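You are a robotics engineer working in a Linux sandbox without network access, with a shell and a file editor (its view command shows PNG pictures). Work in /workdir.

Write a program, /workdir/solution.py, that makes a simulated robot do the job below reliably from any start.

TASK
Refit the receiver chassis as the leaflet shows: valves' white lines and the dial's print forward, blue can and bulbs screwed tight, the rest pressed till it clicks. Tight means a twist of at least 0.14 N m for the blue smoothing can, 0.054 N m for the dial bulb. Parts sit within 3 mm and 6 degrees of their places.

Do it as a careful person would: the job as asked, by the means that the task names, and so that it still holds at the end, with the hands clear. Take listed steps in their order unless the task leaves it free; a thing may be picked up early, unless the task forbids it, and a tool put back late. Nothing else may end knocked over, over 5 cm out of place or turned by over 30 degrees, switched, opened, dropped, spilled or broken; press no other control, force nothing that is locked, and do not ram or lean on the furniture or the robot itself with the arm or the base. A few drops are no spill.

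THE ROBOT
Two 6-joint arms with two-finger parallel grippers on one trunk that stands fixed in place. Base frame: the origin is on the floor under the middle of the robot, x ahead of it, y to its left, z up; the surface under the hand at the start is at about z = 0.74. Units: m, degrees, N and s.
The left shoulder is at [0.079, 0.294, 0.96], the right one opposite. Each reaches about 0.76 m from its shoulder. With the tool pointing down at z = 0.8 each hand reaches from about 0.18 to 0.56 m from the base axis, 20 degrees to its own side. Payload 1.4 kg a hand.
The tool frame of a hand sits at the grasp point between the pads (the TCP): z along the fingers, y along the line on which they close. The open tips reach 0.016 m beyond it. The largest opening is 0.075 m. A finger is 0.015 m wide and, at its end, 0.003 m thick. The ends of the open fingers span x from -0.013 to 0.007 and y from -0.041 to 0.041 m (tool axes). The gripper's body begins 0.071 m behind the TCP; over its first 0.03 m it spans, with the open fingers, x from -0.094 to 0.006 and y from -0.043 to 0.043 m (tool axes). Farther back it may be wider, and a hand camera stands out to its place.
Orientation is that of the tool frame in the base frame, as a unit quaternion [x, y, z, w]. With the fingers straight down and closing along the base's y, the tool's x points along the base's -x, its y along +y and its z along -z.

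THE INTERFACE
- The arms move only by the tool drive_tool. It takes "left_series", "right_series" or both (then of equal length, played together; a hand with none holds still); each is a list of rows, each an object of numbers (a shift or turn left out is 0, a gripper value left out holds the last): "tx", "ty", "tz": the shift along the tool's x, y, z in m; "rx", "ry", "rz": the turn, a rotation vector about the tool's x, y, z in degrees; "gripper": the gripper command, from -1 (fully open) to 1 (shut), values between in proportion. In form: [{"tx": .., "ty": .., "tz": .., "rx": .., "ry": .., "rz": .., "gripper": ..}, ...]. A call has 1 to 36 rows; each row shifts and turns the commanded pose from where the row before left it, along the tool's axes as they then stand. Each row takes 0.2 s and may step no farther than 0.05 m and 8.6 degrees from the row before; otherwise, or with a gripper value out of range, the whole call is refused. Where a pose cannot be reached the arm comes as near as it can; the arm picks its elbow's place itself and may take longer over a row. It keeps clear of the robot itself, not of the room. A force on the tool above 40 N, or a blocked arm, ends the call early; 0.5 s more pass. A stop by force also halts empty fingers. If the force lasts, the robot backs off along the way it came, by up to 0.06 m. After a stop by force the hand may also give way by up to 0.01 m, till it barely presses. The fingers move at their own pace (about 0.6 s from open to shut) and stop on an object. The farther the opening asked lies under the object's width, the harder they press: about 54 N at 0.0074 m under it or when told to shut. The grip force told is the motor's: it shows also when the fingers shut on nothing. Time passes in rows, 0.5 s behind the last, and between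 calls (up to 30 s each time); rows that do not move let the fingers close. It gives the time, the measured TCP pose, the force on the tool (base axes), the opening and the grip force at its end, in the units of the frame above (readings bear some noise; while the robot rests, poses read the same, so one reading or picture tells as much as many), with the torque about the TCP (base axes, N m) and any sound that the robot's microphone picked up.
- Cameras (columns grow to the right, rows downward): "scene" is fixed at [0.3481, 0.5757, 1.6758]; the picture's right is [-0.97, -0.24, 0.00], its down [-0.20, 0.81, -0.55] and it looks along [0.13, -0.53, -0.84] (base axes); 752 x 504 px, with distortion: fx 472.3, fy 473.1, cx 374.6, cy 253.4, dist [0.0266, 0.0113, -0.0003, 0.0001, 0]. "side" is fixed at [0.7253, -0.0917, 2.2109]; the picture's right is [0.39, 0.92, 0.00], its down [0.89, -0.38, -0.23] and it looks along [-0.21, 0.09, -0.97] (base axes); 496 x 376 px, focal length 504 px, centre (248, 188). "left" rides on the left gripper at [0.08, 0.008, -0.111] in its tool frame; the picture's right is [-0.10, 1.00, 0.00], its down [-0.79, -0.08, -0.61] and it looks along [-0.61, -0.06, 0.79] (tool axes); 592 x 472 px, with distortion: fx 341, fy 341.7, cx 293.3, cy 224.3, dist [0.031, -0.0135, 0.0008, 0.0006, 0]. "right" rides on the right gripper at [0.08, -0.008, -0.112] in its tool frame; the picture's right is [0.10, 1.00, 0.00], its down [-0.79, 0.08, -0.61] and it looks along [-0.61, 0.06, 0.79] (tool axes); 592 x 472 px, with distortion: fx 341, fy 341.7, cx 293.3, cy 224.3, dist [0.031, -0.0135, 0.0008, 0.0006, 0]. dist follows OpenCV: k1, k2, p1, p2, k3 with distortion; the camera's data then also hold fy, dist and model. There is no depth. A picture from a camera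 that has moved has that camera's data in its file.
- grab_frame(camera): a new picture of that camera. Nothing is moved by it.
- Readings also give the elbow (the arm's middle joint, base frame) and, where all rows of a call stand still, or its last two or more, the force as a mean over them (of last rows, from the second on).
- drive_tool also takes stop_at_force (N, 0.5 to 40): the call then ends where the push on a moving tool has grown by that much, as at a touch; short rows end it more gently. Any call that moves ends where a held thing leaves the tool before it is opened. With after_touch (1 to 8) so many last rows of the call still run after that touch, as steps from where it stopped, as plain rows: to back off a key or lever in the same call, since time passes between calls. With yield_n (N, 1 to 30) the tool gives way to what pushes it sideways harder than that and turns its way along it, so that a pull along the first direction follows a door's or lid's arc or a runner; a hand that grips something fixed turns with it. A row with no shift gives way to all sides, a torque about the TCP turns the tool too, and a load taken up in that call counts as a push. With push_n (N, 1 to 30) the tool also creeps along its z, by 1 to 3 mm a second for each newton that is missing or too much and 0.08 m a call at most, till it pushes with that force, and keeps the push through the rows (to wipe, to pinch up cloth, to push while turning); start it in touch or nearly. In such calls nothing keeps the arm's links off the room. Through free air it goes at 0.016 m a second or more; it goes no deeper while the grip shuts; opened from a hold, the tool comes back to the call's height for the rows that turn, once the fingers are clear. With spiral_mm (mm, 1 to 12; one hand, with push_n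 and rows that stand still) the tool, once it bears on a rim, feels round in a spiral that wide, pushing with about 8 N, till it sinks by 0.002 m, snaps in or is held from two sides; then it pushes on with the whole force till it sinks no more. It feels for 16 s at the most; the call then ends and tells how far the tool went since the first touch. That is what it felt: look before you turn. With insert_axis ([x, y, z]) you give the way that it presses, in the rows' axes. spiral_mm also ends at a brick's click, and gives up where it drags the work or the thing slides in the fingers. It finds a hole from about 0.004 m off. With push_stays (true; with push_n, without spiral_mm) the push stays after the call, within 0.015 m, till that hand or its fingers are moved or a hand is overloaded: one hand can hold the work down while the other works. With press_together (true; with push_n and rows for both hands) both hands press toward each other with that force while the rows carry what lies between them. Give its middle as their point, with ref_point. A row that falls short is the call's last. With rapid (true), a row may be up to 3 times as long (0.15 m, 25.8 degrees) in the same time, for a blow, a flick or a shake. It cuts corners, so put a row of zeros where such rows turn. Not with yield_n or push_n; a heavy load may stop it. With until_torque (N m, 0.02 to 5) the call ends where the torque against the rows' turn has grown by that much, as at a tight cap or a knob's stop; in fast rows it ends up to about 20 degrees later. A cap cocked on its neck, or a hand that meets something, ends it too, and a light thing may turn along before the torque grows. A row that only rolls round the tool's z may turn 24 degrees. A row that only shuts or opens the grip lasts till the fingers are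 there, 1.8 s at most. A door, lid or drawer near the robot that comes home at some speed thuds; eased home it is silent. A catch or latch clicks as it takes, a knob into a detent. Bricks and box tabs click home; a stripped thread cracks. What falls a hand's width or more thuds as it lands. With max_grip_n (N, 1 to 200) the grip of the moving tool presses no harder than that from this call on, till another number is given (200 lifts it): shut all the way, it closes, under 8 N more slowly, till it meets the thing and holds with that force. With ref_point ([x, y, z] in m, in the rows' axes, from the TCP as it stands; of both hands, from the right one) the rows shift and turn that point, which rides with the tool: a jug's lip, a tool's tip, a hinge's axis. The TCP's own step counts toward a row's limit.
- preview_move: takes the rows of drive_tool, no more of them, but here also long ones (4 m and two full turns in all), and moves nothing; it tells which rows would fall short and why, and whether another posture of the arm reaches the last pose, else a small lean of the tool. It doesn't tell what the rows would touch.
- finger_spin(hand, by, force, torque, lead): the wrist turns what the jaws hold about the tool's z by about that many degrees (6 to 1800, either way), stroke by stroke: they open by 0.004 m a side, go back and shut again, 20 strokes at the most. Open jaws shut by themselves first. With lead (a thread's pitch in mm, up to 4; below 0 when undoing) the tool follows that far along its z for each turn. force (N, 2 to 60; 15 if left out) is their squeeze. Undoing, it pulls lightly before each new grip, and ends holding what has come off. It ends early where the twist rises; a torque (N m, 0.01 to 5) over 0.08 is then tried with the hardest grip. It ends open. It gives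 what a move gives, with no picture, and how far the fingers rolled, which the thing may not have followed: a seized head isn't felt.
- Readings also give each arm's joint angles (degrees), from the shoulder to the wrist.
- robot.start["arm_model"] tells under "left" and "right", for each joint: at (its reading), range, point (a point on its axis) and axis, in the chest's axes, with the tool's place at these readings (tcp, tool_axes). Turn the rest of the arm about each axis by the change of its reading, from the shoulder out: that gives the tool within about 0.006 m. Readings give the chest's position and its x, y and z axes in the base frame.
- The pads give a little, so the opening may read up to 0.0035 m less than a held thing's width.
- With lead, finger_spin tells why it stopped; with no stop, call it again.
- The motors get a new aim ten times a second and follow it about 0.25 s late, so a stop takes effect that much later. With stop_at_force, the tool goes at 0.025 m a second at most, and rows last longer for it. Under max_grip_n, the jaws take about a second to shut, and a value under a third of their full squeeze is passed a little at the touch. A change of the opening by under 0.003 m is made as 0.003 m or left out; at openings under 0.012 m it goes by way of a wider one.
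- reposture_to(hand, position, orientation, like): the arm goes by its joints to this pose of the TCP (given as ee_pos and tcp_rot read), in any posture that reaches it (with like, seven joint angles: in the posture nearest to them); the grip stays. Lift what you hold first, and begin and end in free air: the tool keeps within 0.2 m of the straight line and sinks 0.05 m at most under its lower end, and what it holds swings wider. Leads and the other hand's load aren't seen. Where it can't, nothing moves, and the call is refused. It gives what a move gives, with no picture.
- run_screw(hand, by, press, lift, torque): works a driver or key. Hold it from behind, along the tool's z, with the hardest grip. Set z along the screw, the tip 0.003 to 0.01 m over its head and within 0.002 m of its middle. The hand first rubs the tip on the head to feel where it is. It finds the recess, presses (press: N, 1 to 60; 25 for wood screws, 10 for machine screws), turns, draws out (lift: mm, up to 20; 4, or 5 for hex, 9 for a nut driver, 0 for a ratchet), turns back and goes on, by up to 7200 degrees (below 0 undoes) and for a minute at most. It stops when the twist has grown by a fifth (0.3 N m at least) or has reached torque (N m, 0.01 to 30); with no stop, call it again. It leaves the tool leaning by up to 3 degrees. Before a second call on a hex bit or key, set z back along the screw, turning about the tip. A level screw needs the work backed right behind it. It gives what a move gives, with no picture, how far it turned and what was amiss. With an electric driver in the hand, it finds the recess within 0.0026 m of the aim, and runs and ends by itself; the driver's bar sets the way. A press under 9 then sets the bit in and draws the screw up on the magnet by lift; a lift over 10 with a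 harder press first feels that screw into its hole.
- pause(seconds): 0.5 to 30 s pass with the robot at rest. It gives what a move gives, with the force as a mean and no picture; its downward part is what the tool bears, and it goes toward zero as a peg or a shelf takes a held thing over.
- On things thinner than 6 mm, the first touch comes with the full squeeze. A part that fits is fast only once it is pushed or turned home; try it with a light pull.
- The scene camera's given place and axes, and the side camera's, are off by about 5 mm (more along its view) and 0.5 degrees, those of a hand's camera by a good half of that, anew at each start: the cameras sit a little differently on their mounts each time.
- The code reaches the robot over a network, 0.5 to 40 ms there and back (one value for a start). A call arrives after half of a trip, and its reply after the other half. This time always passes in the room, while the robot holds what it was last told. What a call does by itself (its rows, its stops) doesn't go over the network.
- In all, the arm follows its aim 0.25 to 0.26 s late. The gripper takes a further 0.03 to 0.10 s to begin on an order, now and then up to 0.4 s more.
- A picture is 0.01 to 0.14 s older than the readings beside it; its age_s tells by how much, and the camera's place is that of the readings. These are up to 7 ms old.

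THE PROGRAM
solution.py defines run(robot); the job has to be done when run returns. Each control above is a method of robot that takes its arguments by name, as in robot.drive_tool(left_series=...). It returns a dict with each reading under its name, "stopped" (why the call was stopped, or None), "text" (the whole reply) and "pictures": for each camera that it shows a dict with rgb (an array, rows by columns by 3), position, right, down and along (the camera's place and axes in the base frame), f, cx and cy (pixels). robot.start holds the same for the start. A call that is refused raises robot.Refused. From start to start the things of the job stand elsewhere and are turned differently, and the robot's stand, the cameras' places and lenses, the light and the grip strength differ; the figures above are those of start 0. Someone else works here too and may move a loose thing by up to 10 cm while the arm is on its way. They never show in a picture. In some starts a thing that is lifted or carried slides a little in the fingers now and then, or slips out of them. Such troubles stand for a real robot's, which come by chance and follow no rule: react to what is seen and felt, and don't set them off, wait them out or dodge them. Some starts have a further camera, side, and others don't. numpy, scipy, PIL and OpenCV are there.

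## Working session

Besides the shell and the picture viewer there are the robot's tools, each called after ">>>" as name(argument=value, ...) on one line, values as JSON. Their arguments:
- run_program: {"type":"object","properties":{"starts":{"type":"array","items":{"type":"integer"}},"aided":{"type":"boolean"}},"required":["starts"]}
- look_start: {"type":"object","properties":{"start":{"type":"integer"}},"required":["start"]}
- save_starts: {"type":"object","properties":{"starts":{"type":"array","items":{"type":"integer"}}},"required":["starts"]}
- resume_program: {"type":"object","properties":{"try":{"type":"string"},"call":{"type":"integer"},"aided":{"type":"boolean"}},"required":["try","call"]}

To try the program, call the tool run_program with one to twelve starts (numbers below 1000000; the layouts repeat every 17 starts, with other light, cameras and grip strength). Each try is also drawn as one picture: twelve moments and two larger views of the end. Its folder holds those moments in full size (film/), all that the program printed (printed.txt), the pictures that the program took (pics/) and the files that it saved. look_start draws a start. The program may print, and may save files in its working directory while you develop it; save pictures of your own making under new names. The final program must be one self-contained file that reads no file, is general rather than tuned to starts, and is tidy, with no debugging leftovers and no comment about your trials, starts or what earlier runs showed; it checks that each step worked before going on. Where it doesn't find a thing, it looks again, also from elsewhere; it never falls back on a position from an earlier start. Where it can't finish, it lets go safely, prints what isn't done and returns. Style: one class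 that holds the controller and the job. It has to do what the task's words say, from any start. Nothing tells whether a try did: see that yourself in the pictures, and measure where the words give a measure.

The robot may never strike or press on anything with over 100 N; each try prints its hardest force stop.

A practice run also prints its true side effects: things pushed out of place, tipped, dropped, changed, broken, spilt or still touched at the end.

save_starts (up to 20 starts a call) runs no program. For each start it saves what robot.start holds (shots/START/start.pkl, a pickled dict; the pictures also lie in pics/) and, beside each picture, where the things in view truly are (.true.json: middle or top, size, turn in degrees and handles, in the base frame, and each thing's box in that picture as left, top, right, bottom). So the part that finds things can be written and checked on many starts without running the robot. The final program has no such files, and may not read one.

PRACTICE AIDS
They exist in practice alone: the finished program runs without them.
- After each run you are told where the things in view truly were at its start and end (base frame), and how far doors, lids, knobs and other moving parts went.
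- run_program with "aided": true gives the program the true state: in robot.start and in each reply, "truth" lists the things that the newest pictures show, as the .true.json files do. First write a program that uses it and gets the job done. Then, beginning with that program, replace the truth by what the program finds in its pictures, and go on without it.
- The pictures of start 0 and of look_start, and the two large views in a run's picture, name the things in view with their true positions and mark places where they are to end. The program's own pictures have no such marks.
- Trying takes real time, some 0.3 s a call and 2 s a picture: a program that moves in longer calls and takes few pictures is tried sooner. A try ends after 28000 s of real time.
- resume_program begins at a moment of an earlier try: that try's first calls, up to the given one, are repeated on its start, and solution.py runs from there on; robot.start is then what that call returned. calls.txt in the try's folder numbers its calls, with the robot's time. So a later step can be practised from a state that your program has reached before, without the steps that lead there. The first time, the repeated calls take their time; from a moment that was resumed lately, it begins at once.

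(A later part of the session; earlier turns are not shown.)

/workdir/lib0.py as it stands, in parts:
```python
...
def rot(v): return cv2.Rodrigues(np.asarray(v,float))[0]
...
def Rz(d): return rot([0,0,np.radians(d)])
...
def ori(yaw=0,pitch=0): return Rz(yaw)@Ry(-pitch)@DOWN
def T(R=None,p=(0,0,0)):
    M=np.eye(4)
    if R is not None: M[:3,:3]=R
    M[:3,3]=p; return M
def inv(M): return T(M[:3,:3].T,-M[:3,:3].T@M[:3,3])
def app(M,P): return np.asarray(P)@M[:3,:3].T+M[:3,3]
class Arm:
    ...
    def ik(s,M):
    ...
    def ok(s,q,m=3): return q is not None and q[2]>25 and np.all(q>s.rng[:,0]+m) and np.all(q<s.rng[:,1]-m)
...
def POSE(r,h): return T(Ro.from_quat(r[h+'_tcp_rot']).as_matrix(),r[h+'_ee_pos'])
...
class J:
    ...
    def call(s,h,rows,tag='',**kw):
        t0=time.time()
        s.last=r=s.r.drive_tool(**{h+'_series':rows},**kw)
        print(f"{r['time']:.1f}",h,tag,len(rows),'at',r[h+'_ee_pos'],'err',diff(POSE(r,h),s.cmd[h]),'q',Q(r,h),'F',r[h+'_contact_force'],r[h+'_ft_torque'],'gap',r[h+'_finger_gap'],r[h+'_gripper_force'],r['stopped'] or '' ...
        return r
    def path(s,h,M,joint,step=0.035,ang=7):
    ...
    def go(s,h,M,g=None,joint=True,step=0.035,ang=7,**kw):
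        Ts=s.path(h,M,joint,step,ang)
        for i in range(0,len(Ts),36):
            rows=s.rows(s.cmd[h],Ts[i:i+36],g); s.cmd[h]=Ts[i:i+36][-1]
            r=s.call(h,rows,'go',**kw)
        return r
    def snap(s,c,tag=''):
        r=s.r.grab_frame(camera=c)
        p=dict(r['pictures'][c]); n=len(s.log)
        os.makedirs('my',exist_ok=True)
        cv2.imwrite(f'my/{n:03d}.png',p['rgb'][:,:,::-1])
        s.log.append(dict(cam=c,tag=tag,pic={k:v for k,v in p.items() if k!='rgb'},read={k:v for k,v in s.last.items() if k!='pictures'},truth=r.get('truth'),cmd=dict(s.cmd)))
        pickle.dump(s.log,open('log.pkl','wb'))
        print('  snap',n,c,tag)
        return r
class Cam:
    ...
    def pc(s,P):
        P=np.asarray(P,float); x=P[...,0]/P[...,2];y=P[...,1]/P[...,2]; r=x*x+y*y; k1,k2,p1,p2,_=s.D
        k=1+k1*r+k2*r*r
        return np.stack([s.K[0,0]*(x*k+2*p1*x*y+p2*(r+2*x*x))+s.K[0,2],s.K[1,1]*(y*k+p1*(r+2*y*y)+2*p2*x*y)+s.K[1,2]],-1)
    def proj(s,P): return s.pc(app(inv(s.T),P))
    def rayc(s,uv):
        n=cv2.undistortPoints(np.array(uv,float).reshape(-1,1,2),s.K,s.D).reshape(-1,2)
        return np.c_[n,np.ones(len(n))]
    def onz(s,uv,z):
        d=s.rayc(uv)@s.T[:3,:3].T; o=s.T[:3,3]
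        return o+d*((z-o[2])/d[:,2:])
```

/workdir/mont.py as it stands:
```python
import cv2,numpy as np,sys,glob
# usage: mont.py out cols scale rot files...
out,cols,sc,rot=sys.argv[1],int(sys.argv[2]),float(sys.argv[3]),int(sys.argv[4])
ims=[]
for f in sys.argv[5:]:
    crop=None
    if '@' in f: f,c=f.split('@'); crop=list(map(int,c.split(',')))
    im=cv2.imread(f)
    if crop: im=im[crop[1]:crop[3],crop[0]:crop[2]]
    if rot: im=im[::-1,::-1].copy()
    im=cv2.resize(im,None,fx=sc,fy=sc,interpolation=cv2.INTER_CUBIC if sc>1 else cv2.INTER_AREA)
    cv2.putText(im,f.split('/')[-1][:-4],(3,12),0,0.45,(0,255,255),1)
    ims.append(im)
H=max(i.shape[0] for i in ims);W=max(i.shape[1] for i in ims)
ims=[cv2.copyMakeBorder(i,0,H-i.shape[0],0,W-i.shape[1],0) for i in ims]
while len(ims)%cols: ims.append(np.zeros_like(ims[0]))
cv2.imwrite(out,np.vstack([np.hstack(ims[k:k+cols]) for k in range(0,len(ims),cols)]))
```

View /workdir/v/a.png

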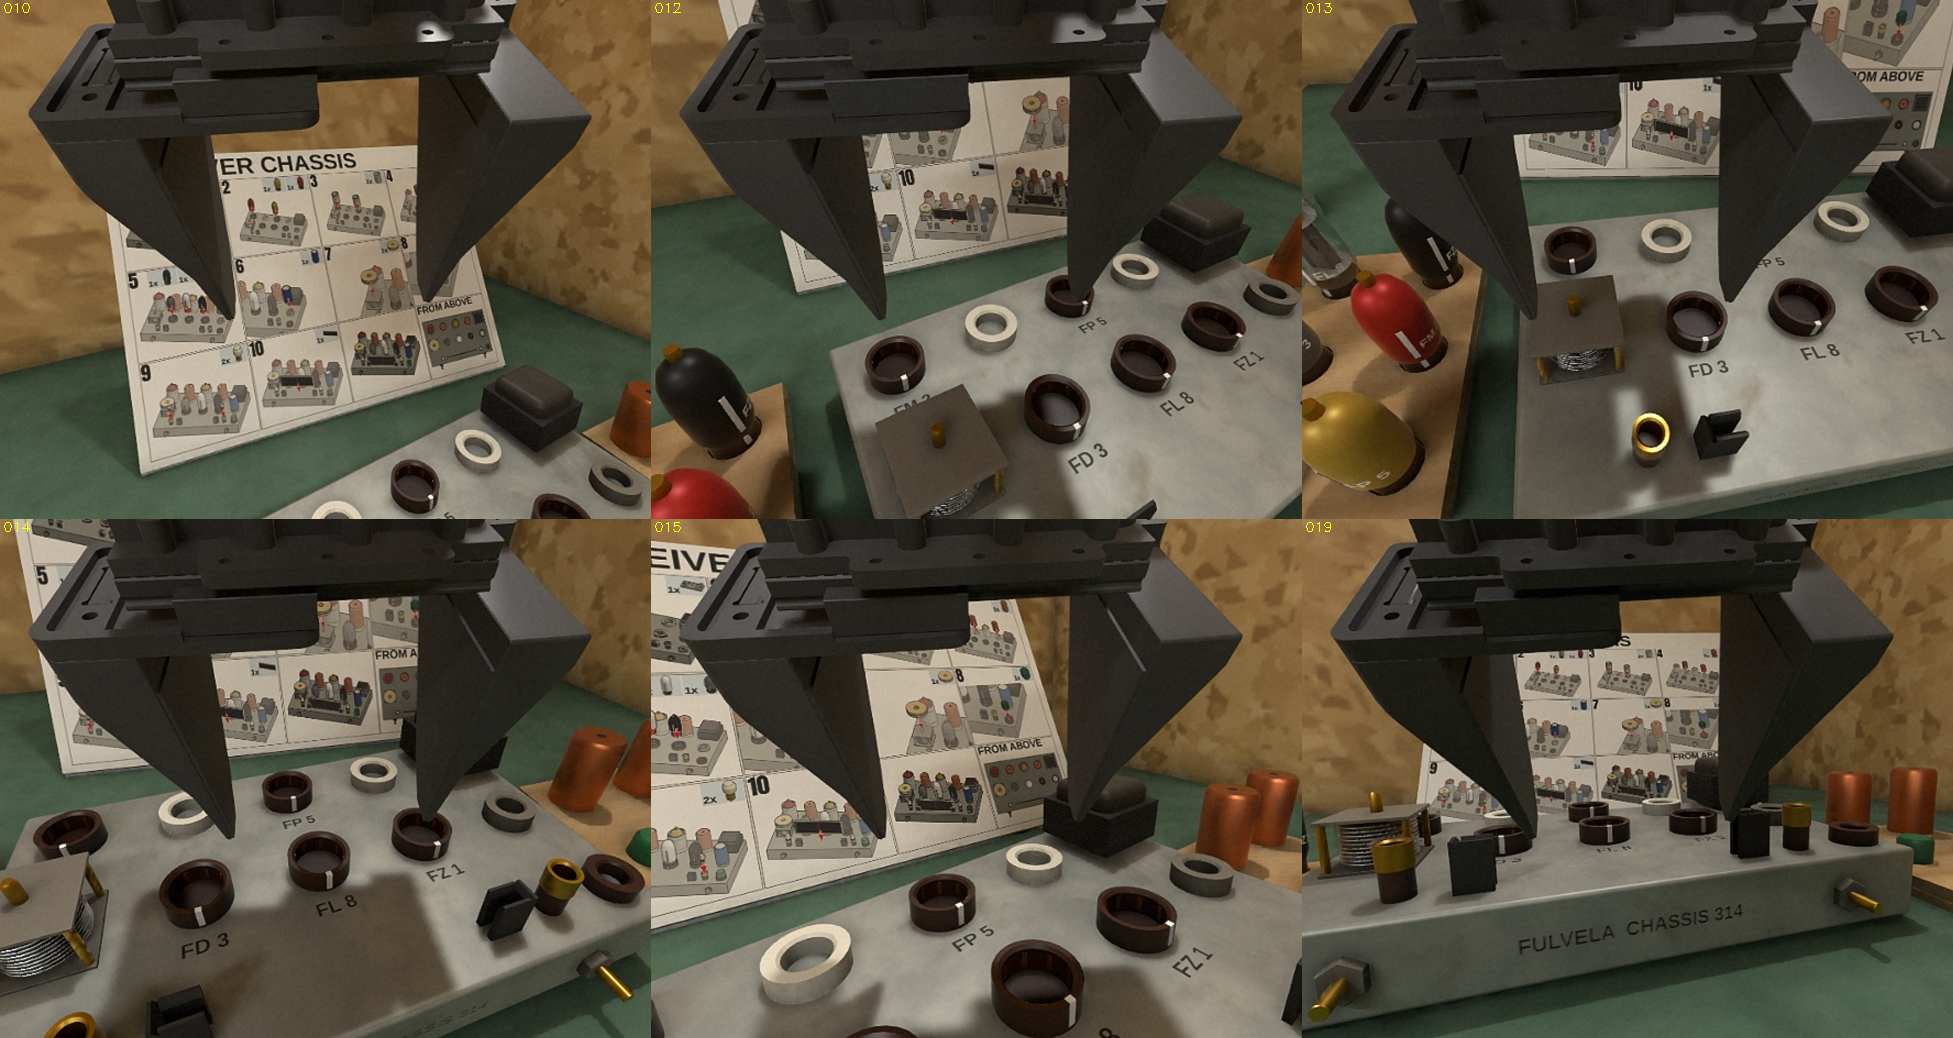

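View /workdir/v/b.png

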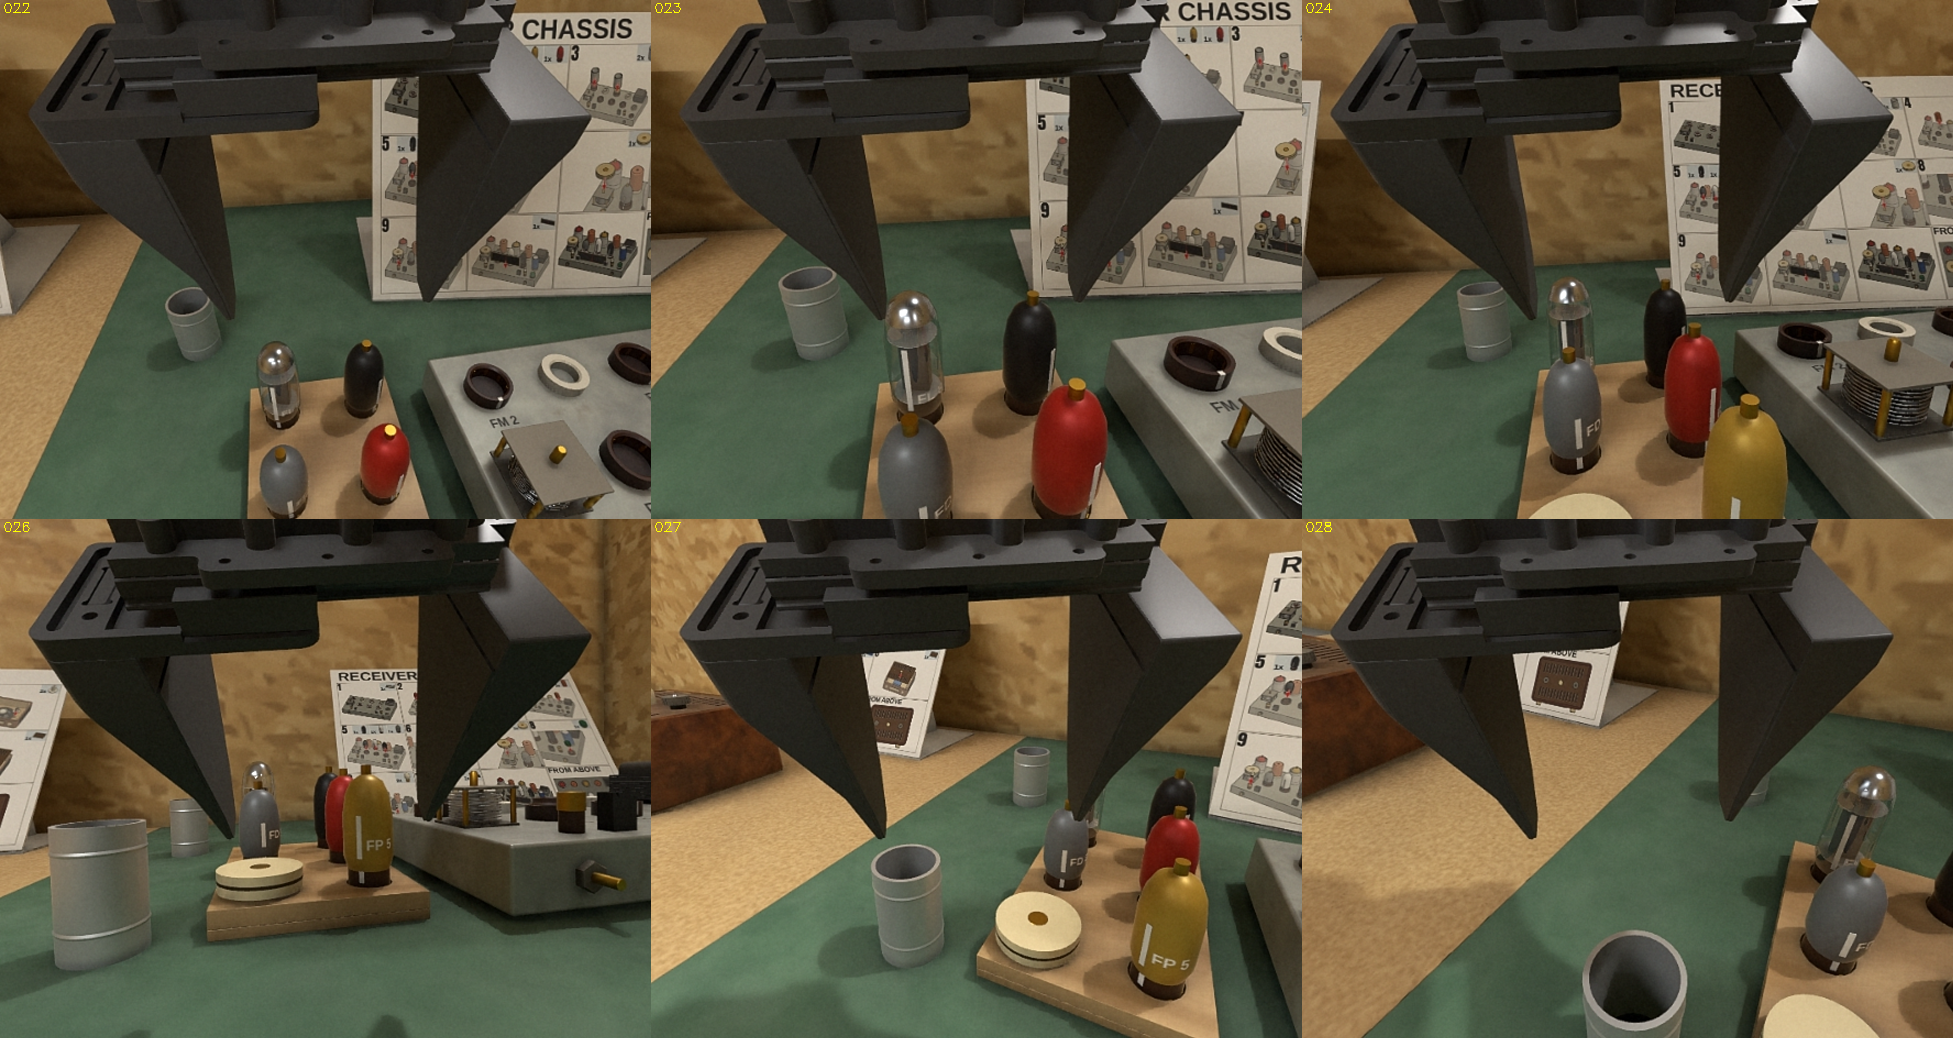

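```bash
cd /workdir; P=runs/003_start2/my; python mont.py v/a.png 3 1.1 1 $P/043.png $P/054.png $P/056.png $P/057.png $P/059.png $P/032.png
```

```text
(no output)
```

View /workdir/v/a.png

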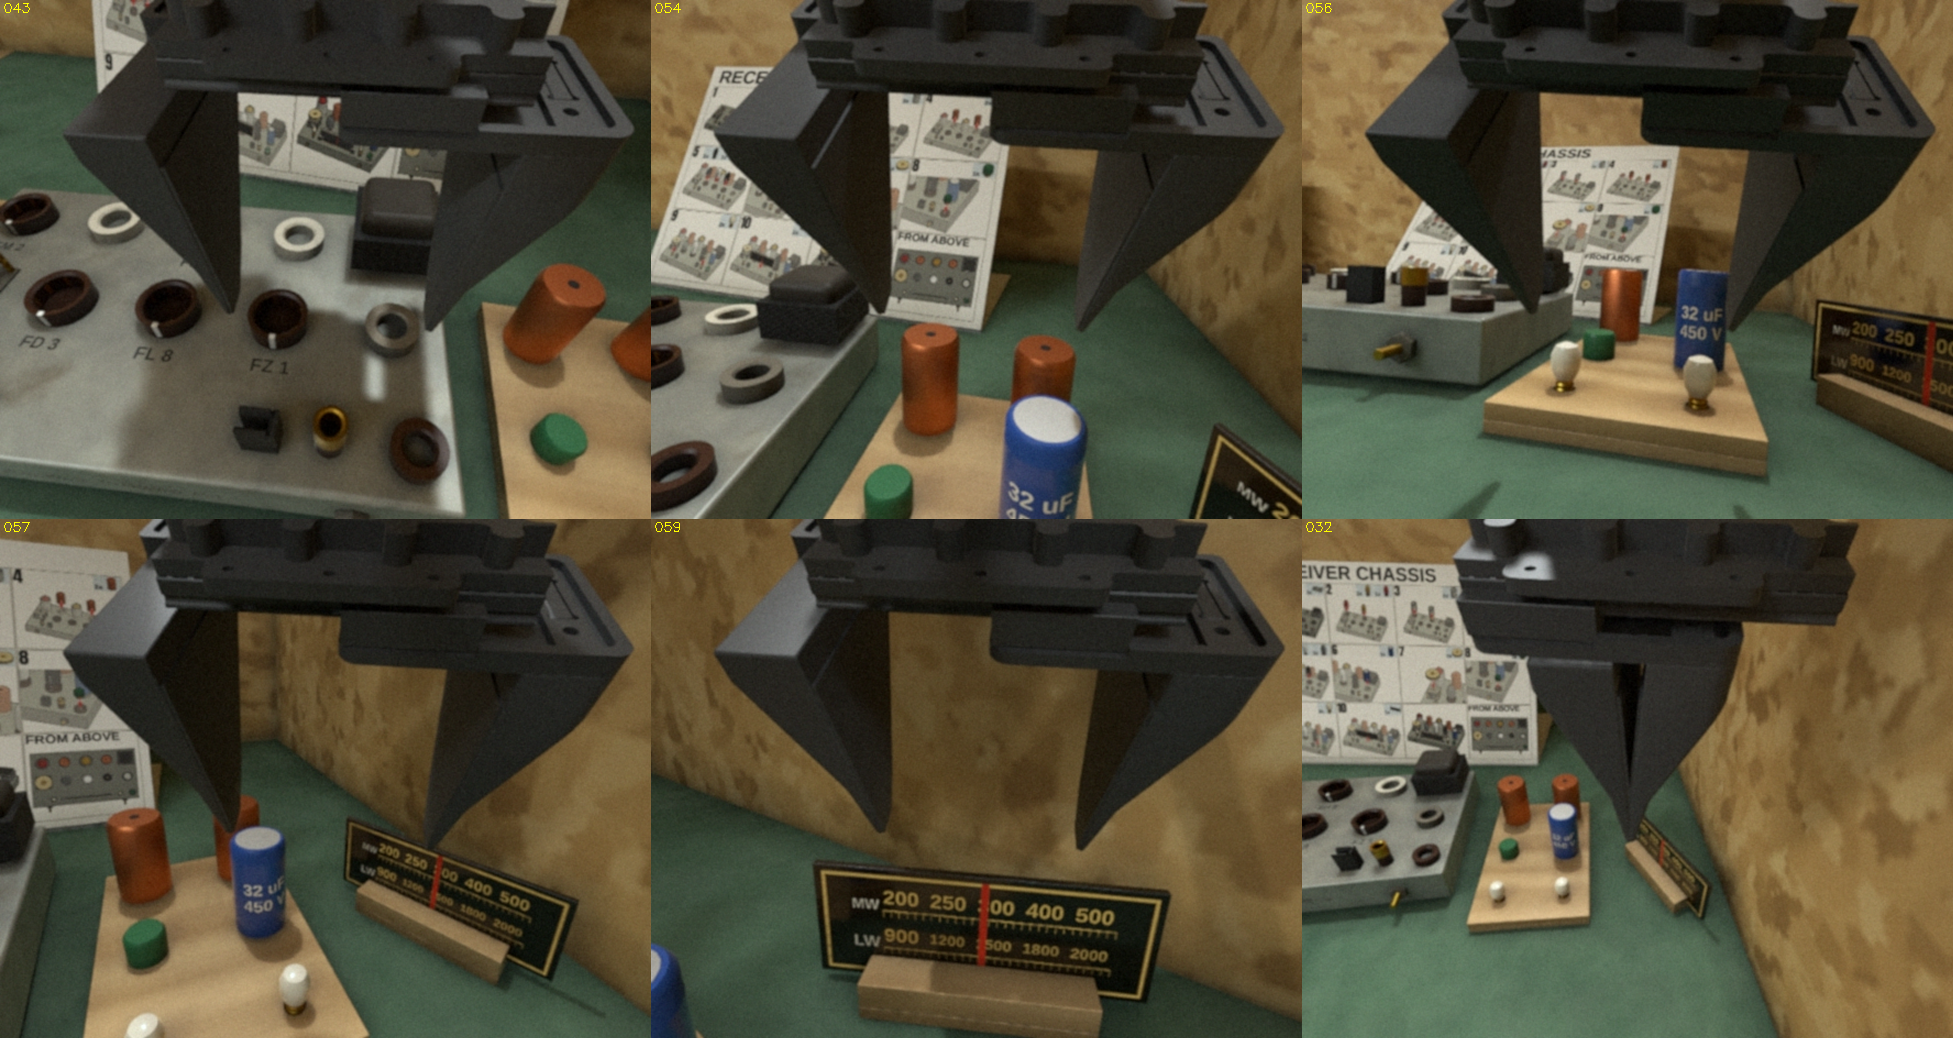

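```bash
cd /workdir; cat > ba0.py <<'E'
from lib0 import *
from scipy.optimize import least_squares
L=pickle.load(open('runs/003_start2/log.pkl','rb'))
obs={14:((0,519),dict(red=(70,826),gold=(287,784),coil2=(374,770),grey=(195,885),glass=(319,852),black=(422,827),blue=(510,807),plug=(617,873),bulbR=(563,870),clipR=(509,893),shaft=(8,885),knobR=(629,996),BL=(28,818))),
13:((1302,0),dict(red=(1569,243),coil1=(1666,236),coil2=(1843,216),grey=(1696,316),glass=(1803,301),black=(1905,288),bulbL=(1650,432),clipL=(1724,423),shaft=(1574,299),BL=(1525,221))),
12:((651,0),dict(red=(893,356),coil1=(991,322),gold=(1070,290),coil2=(1136,266),grey=(1058,402),glass=(1145,357),black=(1217,320),blue=(1273,293),shaft=(938,427),BL=(831,350),capBR=(962,385),capBL=(876,424),capFR=(1008,456),trFL=(1142,223),trFR=(1223,255),trBR=(1251,229))),
19:((1302,519),dict(bulbL=(1393,842),bulbR=(1796,804),plug=(1853,826),glass=(1604,820),black=(1693,813),gold=(1588,804),coil2=(1662,801),clipL=(1472,840),clipR=(1750,813),shaft=(1374,793),knobR=(1878,906),knobL=(1320,1013),FR=(1912,848),FRb=(1910,912))),
43:((0,0),dict(red=(26,207),coil1=(112,217),coil2=(299,233),grey=(58,291),glass=(167,303),black=(278,313),blue=(393,326),plug=(421,450),bulbR=(331,421),clipR=(257,420),FR=(463,513),trFL=(352,238))),
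15:((651,519),dict(coil1=(805,952),gold=(943,890),coil2=(1035,857),glass=(1038,972),black=(1138,906),blue=(1203,869))),
26:((0,519),dict(FL=(513,847),FLb=(513,917),shaft=(474,771),bulbL=(571,792),knobL=(623,884),clipL=(620,793))),
22:((0,0),dict(BL=(424,360),red=(489,380),coil1=(566,370),gold=(634,357),shaft=(561,450),capBL=(502,425),capBR=(560,420),capFR=(609,489),capFL=(541,504))),
56:((1302,0),dict(FR=(1481,319),FRb=(1479,384),bulbR=(1414,268),clipR=(1366,268),plug=(1473,297),knobR=(1379,354))),
}
del obs[12][1]['trFL'],obs[12][1]['trFR'],obs[12][1]['trBR'],obs[43][1]['trFL']
W=T(Rz(3),(0.528,-0.003,0.74))
cams={i:Cam(L[i]['pic']) for i in obs}
px={i:{k:np.array([591-(u-o[0]+.5)/1.1+.5,471-(v-o[1]+.5)/1.1+.5]) for k,(u,v) in d.items()} for i,(o,d) in obs.items()}
names=sorted({k for i in px for k in px[i]})
P0=np.array([np.median([app(inv(W),cams[i].onz([px[i][k]],0.79))[0] for i in px if k in px[i] and i not in(19,26,56)] or [np.array([-.1,.15 if 'L' in k else -.15,0.02])],0) for k in names])
ids=list(obs)
def f(x):
    P=dict(zip(names,x[:3*len(names)].reshape(-1,3))); C=x[3*len(names):].reshape(-1,6); r=[]
    for i,c in zip(ids,C):
        M=inv(W)@cams[i].T; M=inv(T(rot(c[3:])@M[:3,:3],M[:3,3]+c[:3]))
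        r+=[(cams[i].pc(app(M,P[k]))-u) for k,u in px[i].items()]; r.append(c/np.r_[[.01]*3,[.05]*3])
    r.append(3e3*np.array([P['FRb'][2],P['FLb'][2],P['FR'][1]+.162,P['FL'][1]-.162,P['BL'][1]-.162,P['BL'][0]-.105,P['BL'][2]-P['FL'][2],P['FR'][0]-P['FL'][0],P['grey'][0]-P['black'][0],P['red'][2]-P['black'][2],P['grey'][2]-P['black'][2]]))
    return np.concatenate(r)
s=least_squares(f,np.r_[P0.ravel(),np.zeros(6*len(ids))],loss='soft_l1',x_scale=0.01)
print(np.abs(s.fun).mean())
for k,p in zip(names,s.x[:3*len(names)].reshape(-1,3)): print(k,(p*1000).round(1))
for i,c in zip(ids,s.x[3*len(names):].reshape(-1,6)): print(i,(c[:3]*1000).round(1),np.degrees(c[3:]).round(1))
E
python ba0.py
```

```text
0.4179546543669933
BL [105.  162.   37.2]
FL [-84.2 162.   37.2]
FLb [-85.6 163.5   0. ]
FR [ -84.2 -162.    37.6]
FRb [ -86.  -162.5    0. ]
black [ -0.2 -66.7  49.5]
blue [   0.3 -132.    45.5]
bulbL [-61.3 103.4  63.2]
bulbR [ -61.2 -103.    63.2]
capBL [ 22.  151.3  67.8]
capBR [ 24.2 107.1  63.6]
capFL [  566.2 -1155.8 -2149.6]
capFR [-16.4 104.6  60.6]
clipL [-63.   71.2  61.4]
clipR [-63.2 -71.2  61.5]
coil1 [67.2 64.5 48.9]
coil2 [ 68.7 -68.   46.1]
glass [ 0.1 -1.9 49.5]
gold [70.2 -2.6 48.1]
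grey [-0.1 63.  49.6]
knobL [-105.1  116.4   19.1]
knobR [-105.2 -116.4   19.5]
plug [ -63.3 -144.    47. ]
red [ 69.9 128.9  49.4]
shaft [  1.4 129.4  77.4]
14 [-5.3 -2.5 -2.2] [-0.8  1.4  3. ]
13 [-2.7  0.6  0.7] [-0.8  1.5  3.5]
12 [-7.2  0.4 -3. ] [-1.1  0.7  3. ]
19 [-5.  -0.3 -3. ] [-1.8  1.8  1.7]
43 [ 4.1 -0.9  1.9] [-0.   1.3 -0.8]
15 [-6.6  0.8 -5.6] [-1.2  1.3  2.3]
26 [-7.1 -3.4 -1.8] [-2.4  0.8  2.3]
22 [ -2.    1.9 -10.2] [-2.3  0.   2.2]
56 [-3.5 -3.5  1.2] [ 1.5  1.2 -0.4]
```

```bash
cd /workdir; P=runs/003_start2/my; cat > zoom.py <<'E'
import cv2,numpy as np,sys
# zoom.py out cols scale gamma file@x0,y0,x1,y1 ... (coordinates in the upright = 180deg-rotated picture, with ticks)
out,cols,sc,gam=sys.argv[1],int(sys.argv[2]),float(sys.argv[3]),float(sys.argv[4])
ims=[]
for f in sys.argv[5:]:
    f,c=f.split('@'); c=list(map(int,c.split(',')))
    im=cv2.imread(f)[::-1,::-1][c[1]:c[3],c[0]:c[2]]
    im=(255*(im/255.)**gam).astype(np.uint8)
    im=cv2.resize(im,None,fx=sc,fy=sc,interpolation=cv2.INTER_CUBIC)
    st=20 if sc>2.5 else 50
    for x in range(-(-c[0]//st)*st,c[2],st):
        X=int((x-c[0]+.5)*sc); cv2.line(im,(X,0),(X,6),(0,255,255)); cv2.putText(im,str(x),(X-10,17),0,.35,(0,255,255))
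    for y in range(-(-c[1]//st)*st,c[3],st):
        Y=int((y-c[1]+.5)*sc); cv2.line(im,(0,Y),(6,Y),(0,255,255)); cv2.putText(im,str(y),(8,Y+4),0,.35,(0,255,255))
    ims.append(im)
H=max(i.shape[0] for i in ims);W=max(i.shape[1] for i in ims)
ims=[cv2.copyMakeBorder(i,0,H-i.shape[0],0,W-i.shape[1],0) for i in ims]
while len(ims)%cols: ims.append(np.zeros_like(ims[0]))
cv2.imwrite(out,np.vstack([np.hstack(ims[k:k+cols]) for k in range(0,len(ims),cols)]))
E
python zoom.py v/a.png 2 1.6 0.55 $P/000.png@0,0,592,310 $P/002.png@0,0,592,310 $P/003.png@0,0,592,310 $P/033.png@0,0,592,310; grep -B1 fing runs/003_start2/printed.txt | grep -o "gap.*"
```

```text
gap 0.0381 0.1   0.4
gap 0.0189 0.0   0.5
gap 0.0 42.6   0.5
gap 0.0749 0.1   0.6
gap 0.0381 0.0   0.5
gap 0.0189 0.0   0.5
gap 0.0 42.2   0.5
gap 0.0749 0.0   0.6
```

View /workdir/v/a.png

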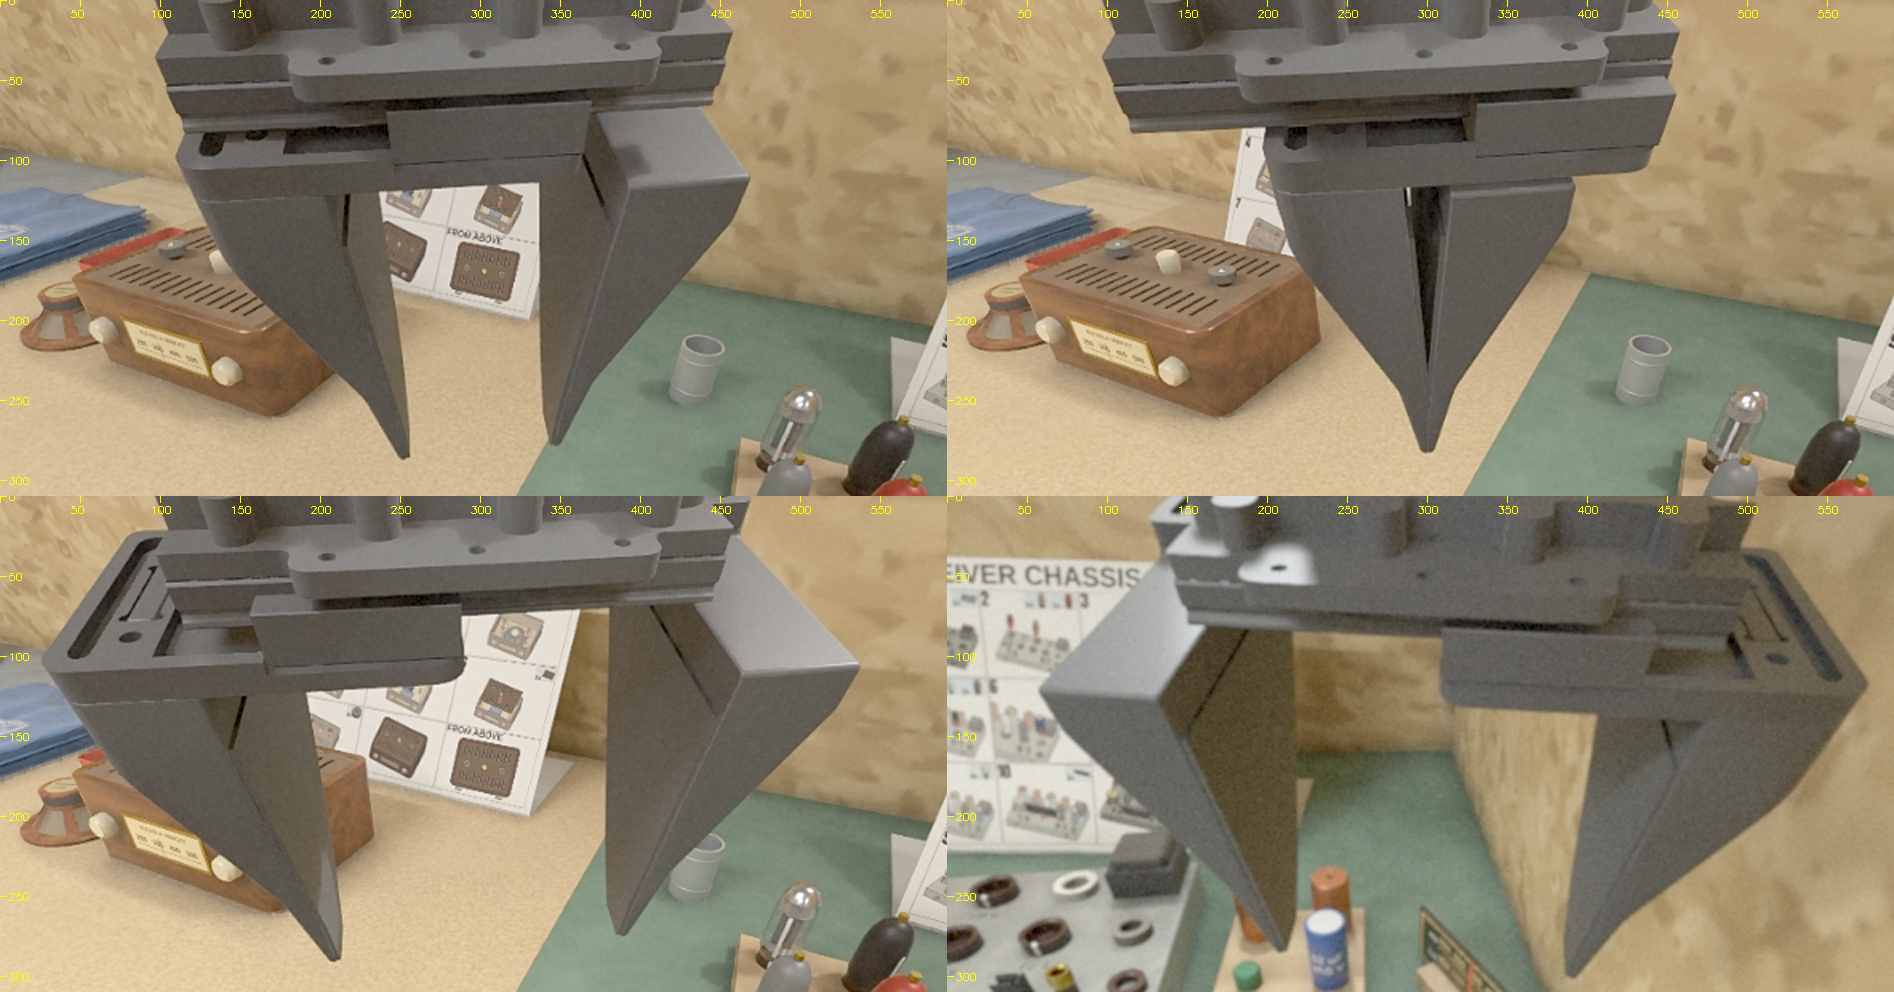

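```bash
cd /workdir; python - <<'E'
s=open('lib0.py').read()
s=s.replace("STD=(","import builtins\ndef log(*a):\n    with open('log.txt','a') as f: builtins.print(*a,file=f)\nSTD=(").replace('        print(f"{r[','        log(f"{r[').replace("print('  snap'","log('  snap'")
open('lib0.py','w').write(s)
E
cat > solution.py <<'E'
import sys; sys.path.insert(0,'/workdir')
from lib0 import *
def run(robot):
    j=J(robot); rs=np.random.RandomState(1)
    def P(h,x,y,z,pitch,dy=0):
        az=np.degrees(np.arctan2(y-(.3 if h=='left' else -.3),x-.06))
        while not j.arm[h].ok(j.arm[h].ik(T(ori(az+dy,pitch),(x,y,z)))) and pitch<85: pitch+=2
        return T(ori(az+dy,pitch),(x,y,z)) if pitch<66 else None
    park={'left':P('left',.28,.42,1.0,15),'right':P('right',.28,-.34,1.0,15)}
    j.go('right',park['right'])
    j.go('left',T(ori(0,30),(.44,.08,.90)),g=0)
    j.go('right',T(ori(80,50),(.37,-.06,1.0))); j.snap('right','hand')
    j.go('right',T(ori(85,50),(.42,-.01,.96))); j.snap('right','hand')
    j.go('right',T(ori(80,50),(.37,-.08,1.0)))
    j.go('left',T(ori(-90,0),(.39,.12,.90)),g=0); j.snap('right','hand')
    j.go('right',park['right'])
    for h,s in(('left',1),('right',-1)):
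        j.go(h,P(h,.45,s*.15,0.98,25)); n=0
        while n<45:
            x,y,z,p,dy=rs.uniform(.40,.62),rs.uniform(-.05,.28),rs.uniform(.885,.97),rs.uniform(0,40),rs.uniform(-50,50)
            M=P(h,x,s*y,z,p,s*dy)
            if M is None: continue
            c=Cam(robot.start['pictures'][h]); c.T=M@inv(POSE(robot.start,h))@c.T
            uv=c.proj([(a,b,.79) for a in(.47,.53,.6) for b in(-.13,-.065,0,.065,.13)])
            if ((uv[:,0]>10)&(uv[:,0]<580)&(uv[:,1]>10)&(uv[:,1]<260)).sum()<7: continue
            j.go(h,M); j.snap(h,'cal'); n+=1
        j.go(h,park[h])
E
```

```text
(no output)
```

>>> run_program(starts=[2], aided=true)

```text
start 2: the program ran to its end; ended at 198 s after 194 calls; force stops 0; side effects: none; picture: runs/004_start2/film.png
truly, at the start (base frame, m): receiver chassis middle [0.528, -0.003, 0.784], turned -87.0 degrees; black dial glass middle [0.461, -0.401, 0.774], turned -154.0 degrees; red valve middle [0.543, 0.222, 0.787], turned -64.0 degrees; gold valve middle [0.479, 0.221, 0.787], turned -124.0 degrees; grey valve middle [0.541, 0.288, 0.783], turned -79.0 degrees; glass valve middle [0.605, 0.289, 0.792], turned -104.0 degrees; black valve middle [0.607, 0.223, 0.789], turned -49.0 degrees; cream tuning drum middle [0.477, 0.287, 0.758], turned -89.0 degrees; copper coil can middle [0.562, -0.226, 0.779], turned -91.0 degrees; silver valve screen middle [0.453, 0.362, 0.771], turned -93.0 degrees; copper coil can middle [0.561, -0.292, 0.779], turned -91.0 degrees; silver valve screen middle [0.703, 0.371, 0.771], turned -78.0 degrees; blue smoothing can middle [0.497, -0.291, 0.781], turned -91.0 degrees; green voltage plug middle [0.498, -0.225, 0.758], turned -91.0 degrees; dial bulb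 middle [0.434, -0.223, 0.761], turned -91.0 degrees; dial bulb middle [0.433, -0.289, 0.761], turned -91.0 degrees
truly, at the end (base frame, m): receiver chassis middle [0.528, -0.003, 0.784], turned -87.0 degrees; black dial glass middle [0.461, -0.401, 0.774], turned -154.0 degrees; red valve middle [0.543, 0.222, 0.787], turned -64.0 degrees; gold valve middle [0.479, 0.221, 0.787], turned -124.0 degrees; grey valve middle [0.541, 0.288, 0.783], turned -79.0 degrees; glass valve middle [0.605, 0.289, 0.792], turned -104.0 degrees; black valve middle [0.607, 0.223, 0.789], turned -49.0 degrees; cream tuning drum middle [0.477, 0.287, 0.758], turned -89.0 degrees; copper coil can middle [0.562, -0.226, 0.779], turned -91.0 degrees; silver valve screen middle [0.453, 0.362, 0.771], turned -93.0 degrees; copper coil can middle [0.561, -0.292, 0.779], turned -91.0 degrees; silver valve screen middle [0.703, 0.371, 0.771], turned -78.0 degrees; blue smoothing can middle [0.497, -0.291, 0.781], turned -91.0 degrees; green voltage plug middle [0.498, -0.225, 0.758], turned -91.0 degrees; dial bulb middle [0.434, -0.223, 0.761], turned -91.0 degrees; dial bulb middle [0.433, -0.289, 0.761], turned -91.0 degrees
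```

```bash
cd /workdir; P=runs/004_start2/my; python zoom.py v/a.png 3 1.3 0.55 $P/000.png@60,60,560,472 $P/001.png@60,60,560,472 $P/002.png@60,60,560,472
```

```text
(no output)
```

View /workdir/v/a.png

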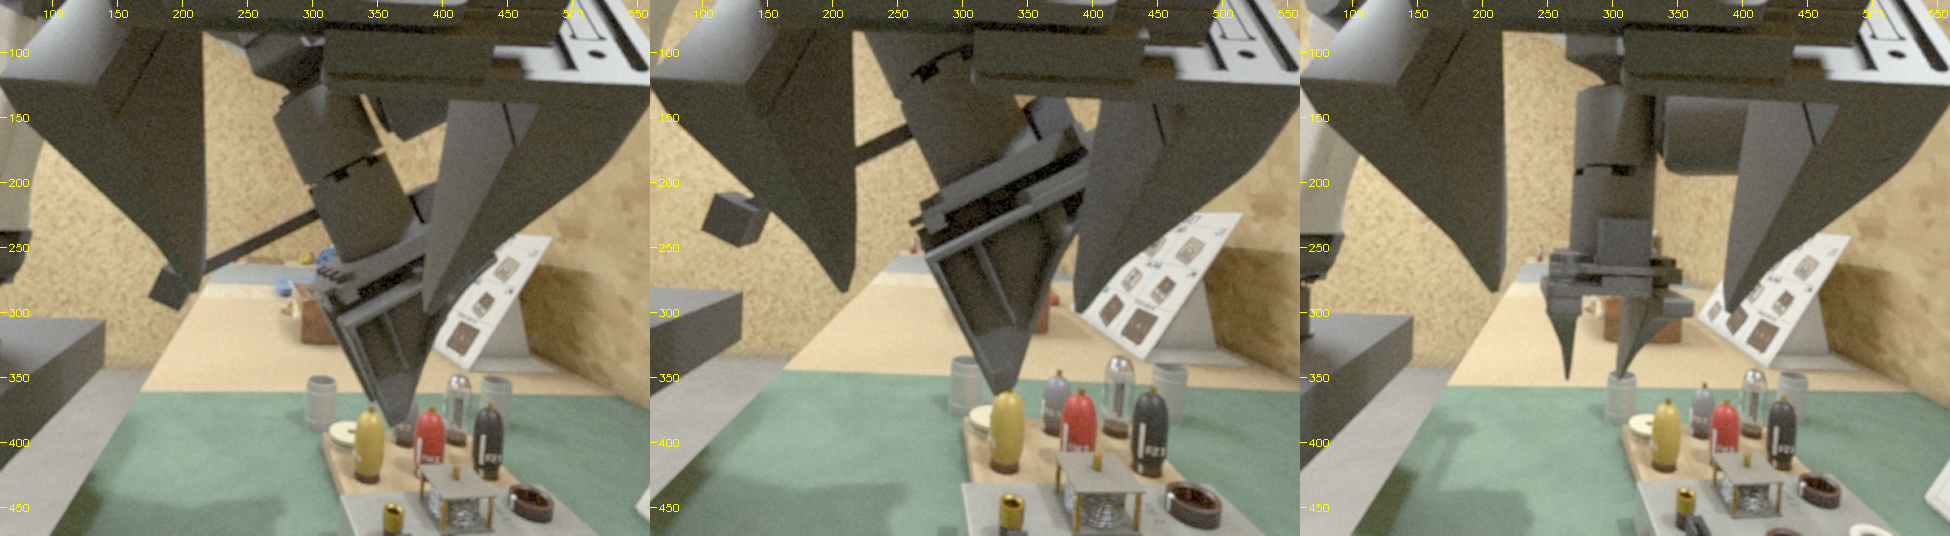

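```bash
cd /workdir; cat > t1.py <<'E'
from lib0 import *
from scipy.optimize import least_squares
L=pickle.load(open('runs/004_start2/log.pkl','rb'))
e=L[1]; c=Cam(e['pic']); M=inv(POSE(e['read'],'left'))@c.T
for n,(X,Y),y in [('base under',(927,260),-.04),('tip under',(991,393),-.02),('tip other',(1020,388),-.02),('outer',(1058,272),-.03),('outer2',(1077,222),-.04),('cam',(735,220),.008),('camlow',(738,247),.008),('camrear',(702,228),0),('stalk',(880,145),0),('body',(915,215),-.04),('body2',(1075,125),-.04)]:
    u,v=(X-650)/1.3+60,Y/1.3+60
    d=c.rayc([(591-u,471-v)])[0]@M[:3,:3].T; o=M[:3,3]
    print(n,((o+d*(y-o[1])/d[1])*1000).round(1))
L=pickle.load(open('runs/003_start2/log.pkl','rb'))
e=L[0]; c=Cam(e['pic']); c.T=inv(POSE(e['read'],'left'))@c.T
pts={'tip':[(347,278),(302,282),(389,274)],'tipin':[(340,258),None,(379,254)],'kink':[(369,240),(317,243),(417,236)],'outer':[(459,139),(387,142),(523,134)],'corner':[(468,110),(392,112),(537,105)],'inbase':[(393,114),(315,117),(465,110)],'groove':[(381,148),None,(446,135)],
'Ltip':[(254,286),(297,282),(211,290)],'Lkink':[(230,250),(283,246),(182,254)],'Louter':[(148,172),(220,166),(83,178)],'Lcorner':[(110,98),(198,92),(27,103)],'Lrail':[(363,112),(438,106),(288,115)]}
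for k,p in pts.items():
    s=1 if k[0]=='L' else -1
    f=lambda x:np.concatenate([c.proj(x+[0,s*g/2,0])-(591-q[0],471-q[1]) for g,q in zip((.0381,0,.0749),p) if q])
    r=least_squares(f,[0,0,0.]); print(k,(r.x*1000).round(1),np.abs(r.fun).max().round(1))
for uv in [(379,254),(379,200),(381,130),(381,70),(389,274),(420,200)]:
    d=c.rayc([(591-uv[0],471-uv[1])])[0]@c.T[:3,:3].T; o=c.T[:3,3]; print(uv,((o+d*(-.03745-o[1])/d[1])*1000).round(1))
for uv in [(214,271),(205,210),(193,125),(212,290)]:
    d=c.rayc([(591-uv[0],471-uv[1])])[0]@c.T[:3,:3].T; o=c.T[:3,3]; print(uv,((o+d*(.03745-o[1])/d[1])*1000).round(1))
E
python t1.py
```

```text
base under [  2.2 -40.  -62. ]
tip under [  3.8 -20.   10.6]
tip other [ -9.9 -20.   14.6]
outer [-48.5 -30.  -30.6]
outer2 [-63.3 -40.  -48.8]
cam [  87.5    8.  -121.7]
camlow [  92.6    8.  -108.3]
camrear [ 100.7    0.  -123.4]
stalk [   1.4    0.  -123. ]
body [ -1.5 -40.  -81.6]
body2 [-79.6 -40.  -86.7]
tip [ 3.3 -1.4 12.5] 0.4
tipin [-11.1  -1.6  17.7] 0.4
kink [  2.9  -6.8 -12.2] 0.6
outer [  4.1 -23.7 -54.9] 1.5
corner [  3.2 -23.4 -62.8] 1.6
inbase [  4.3  -3.8 -63.5] 1.3
groove [  2.   -3.5 -53.3] 4.3
Ltip [-0.   0.4 18.2] 0.3
Lkink [-0.2  6.  -8.5] 1.5
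Louter [ -0.3  22.6 -46.7] 2.3
Lcorner [  0.6  23.5 -68.9] 2.1
Lrail [  3.  -34.8 -63.9] 0.9
(379, 254) [ -8.2 -37.4  13.3]
(379, 200) [-23.1 -37.4  -5.8]
(381, 130) [-38.6 -37.4 -29.7]
(381, 70) [-52.4 -37.4 -46.7]
(389, 274) [  5.4 -37.4   8.8]
(420, 200) [  6.7 -37.4 -35. ]
(214, 271) [-10.8  37.4  19.9]
(205, 210) [-26.4  37.4  -3.9]
(193, 125) [-46.4  37.4 -31.6]
(212, 290) [ 0.1 37.4 18.3]
```

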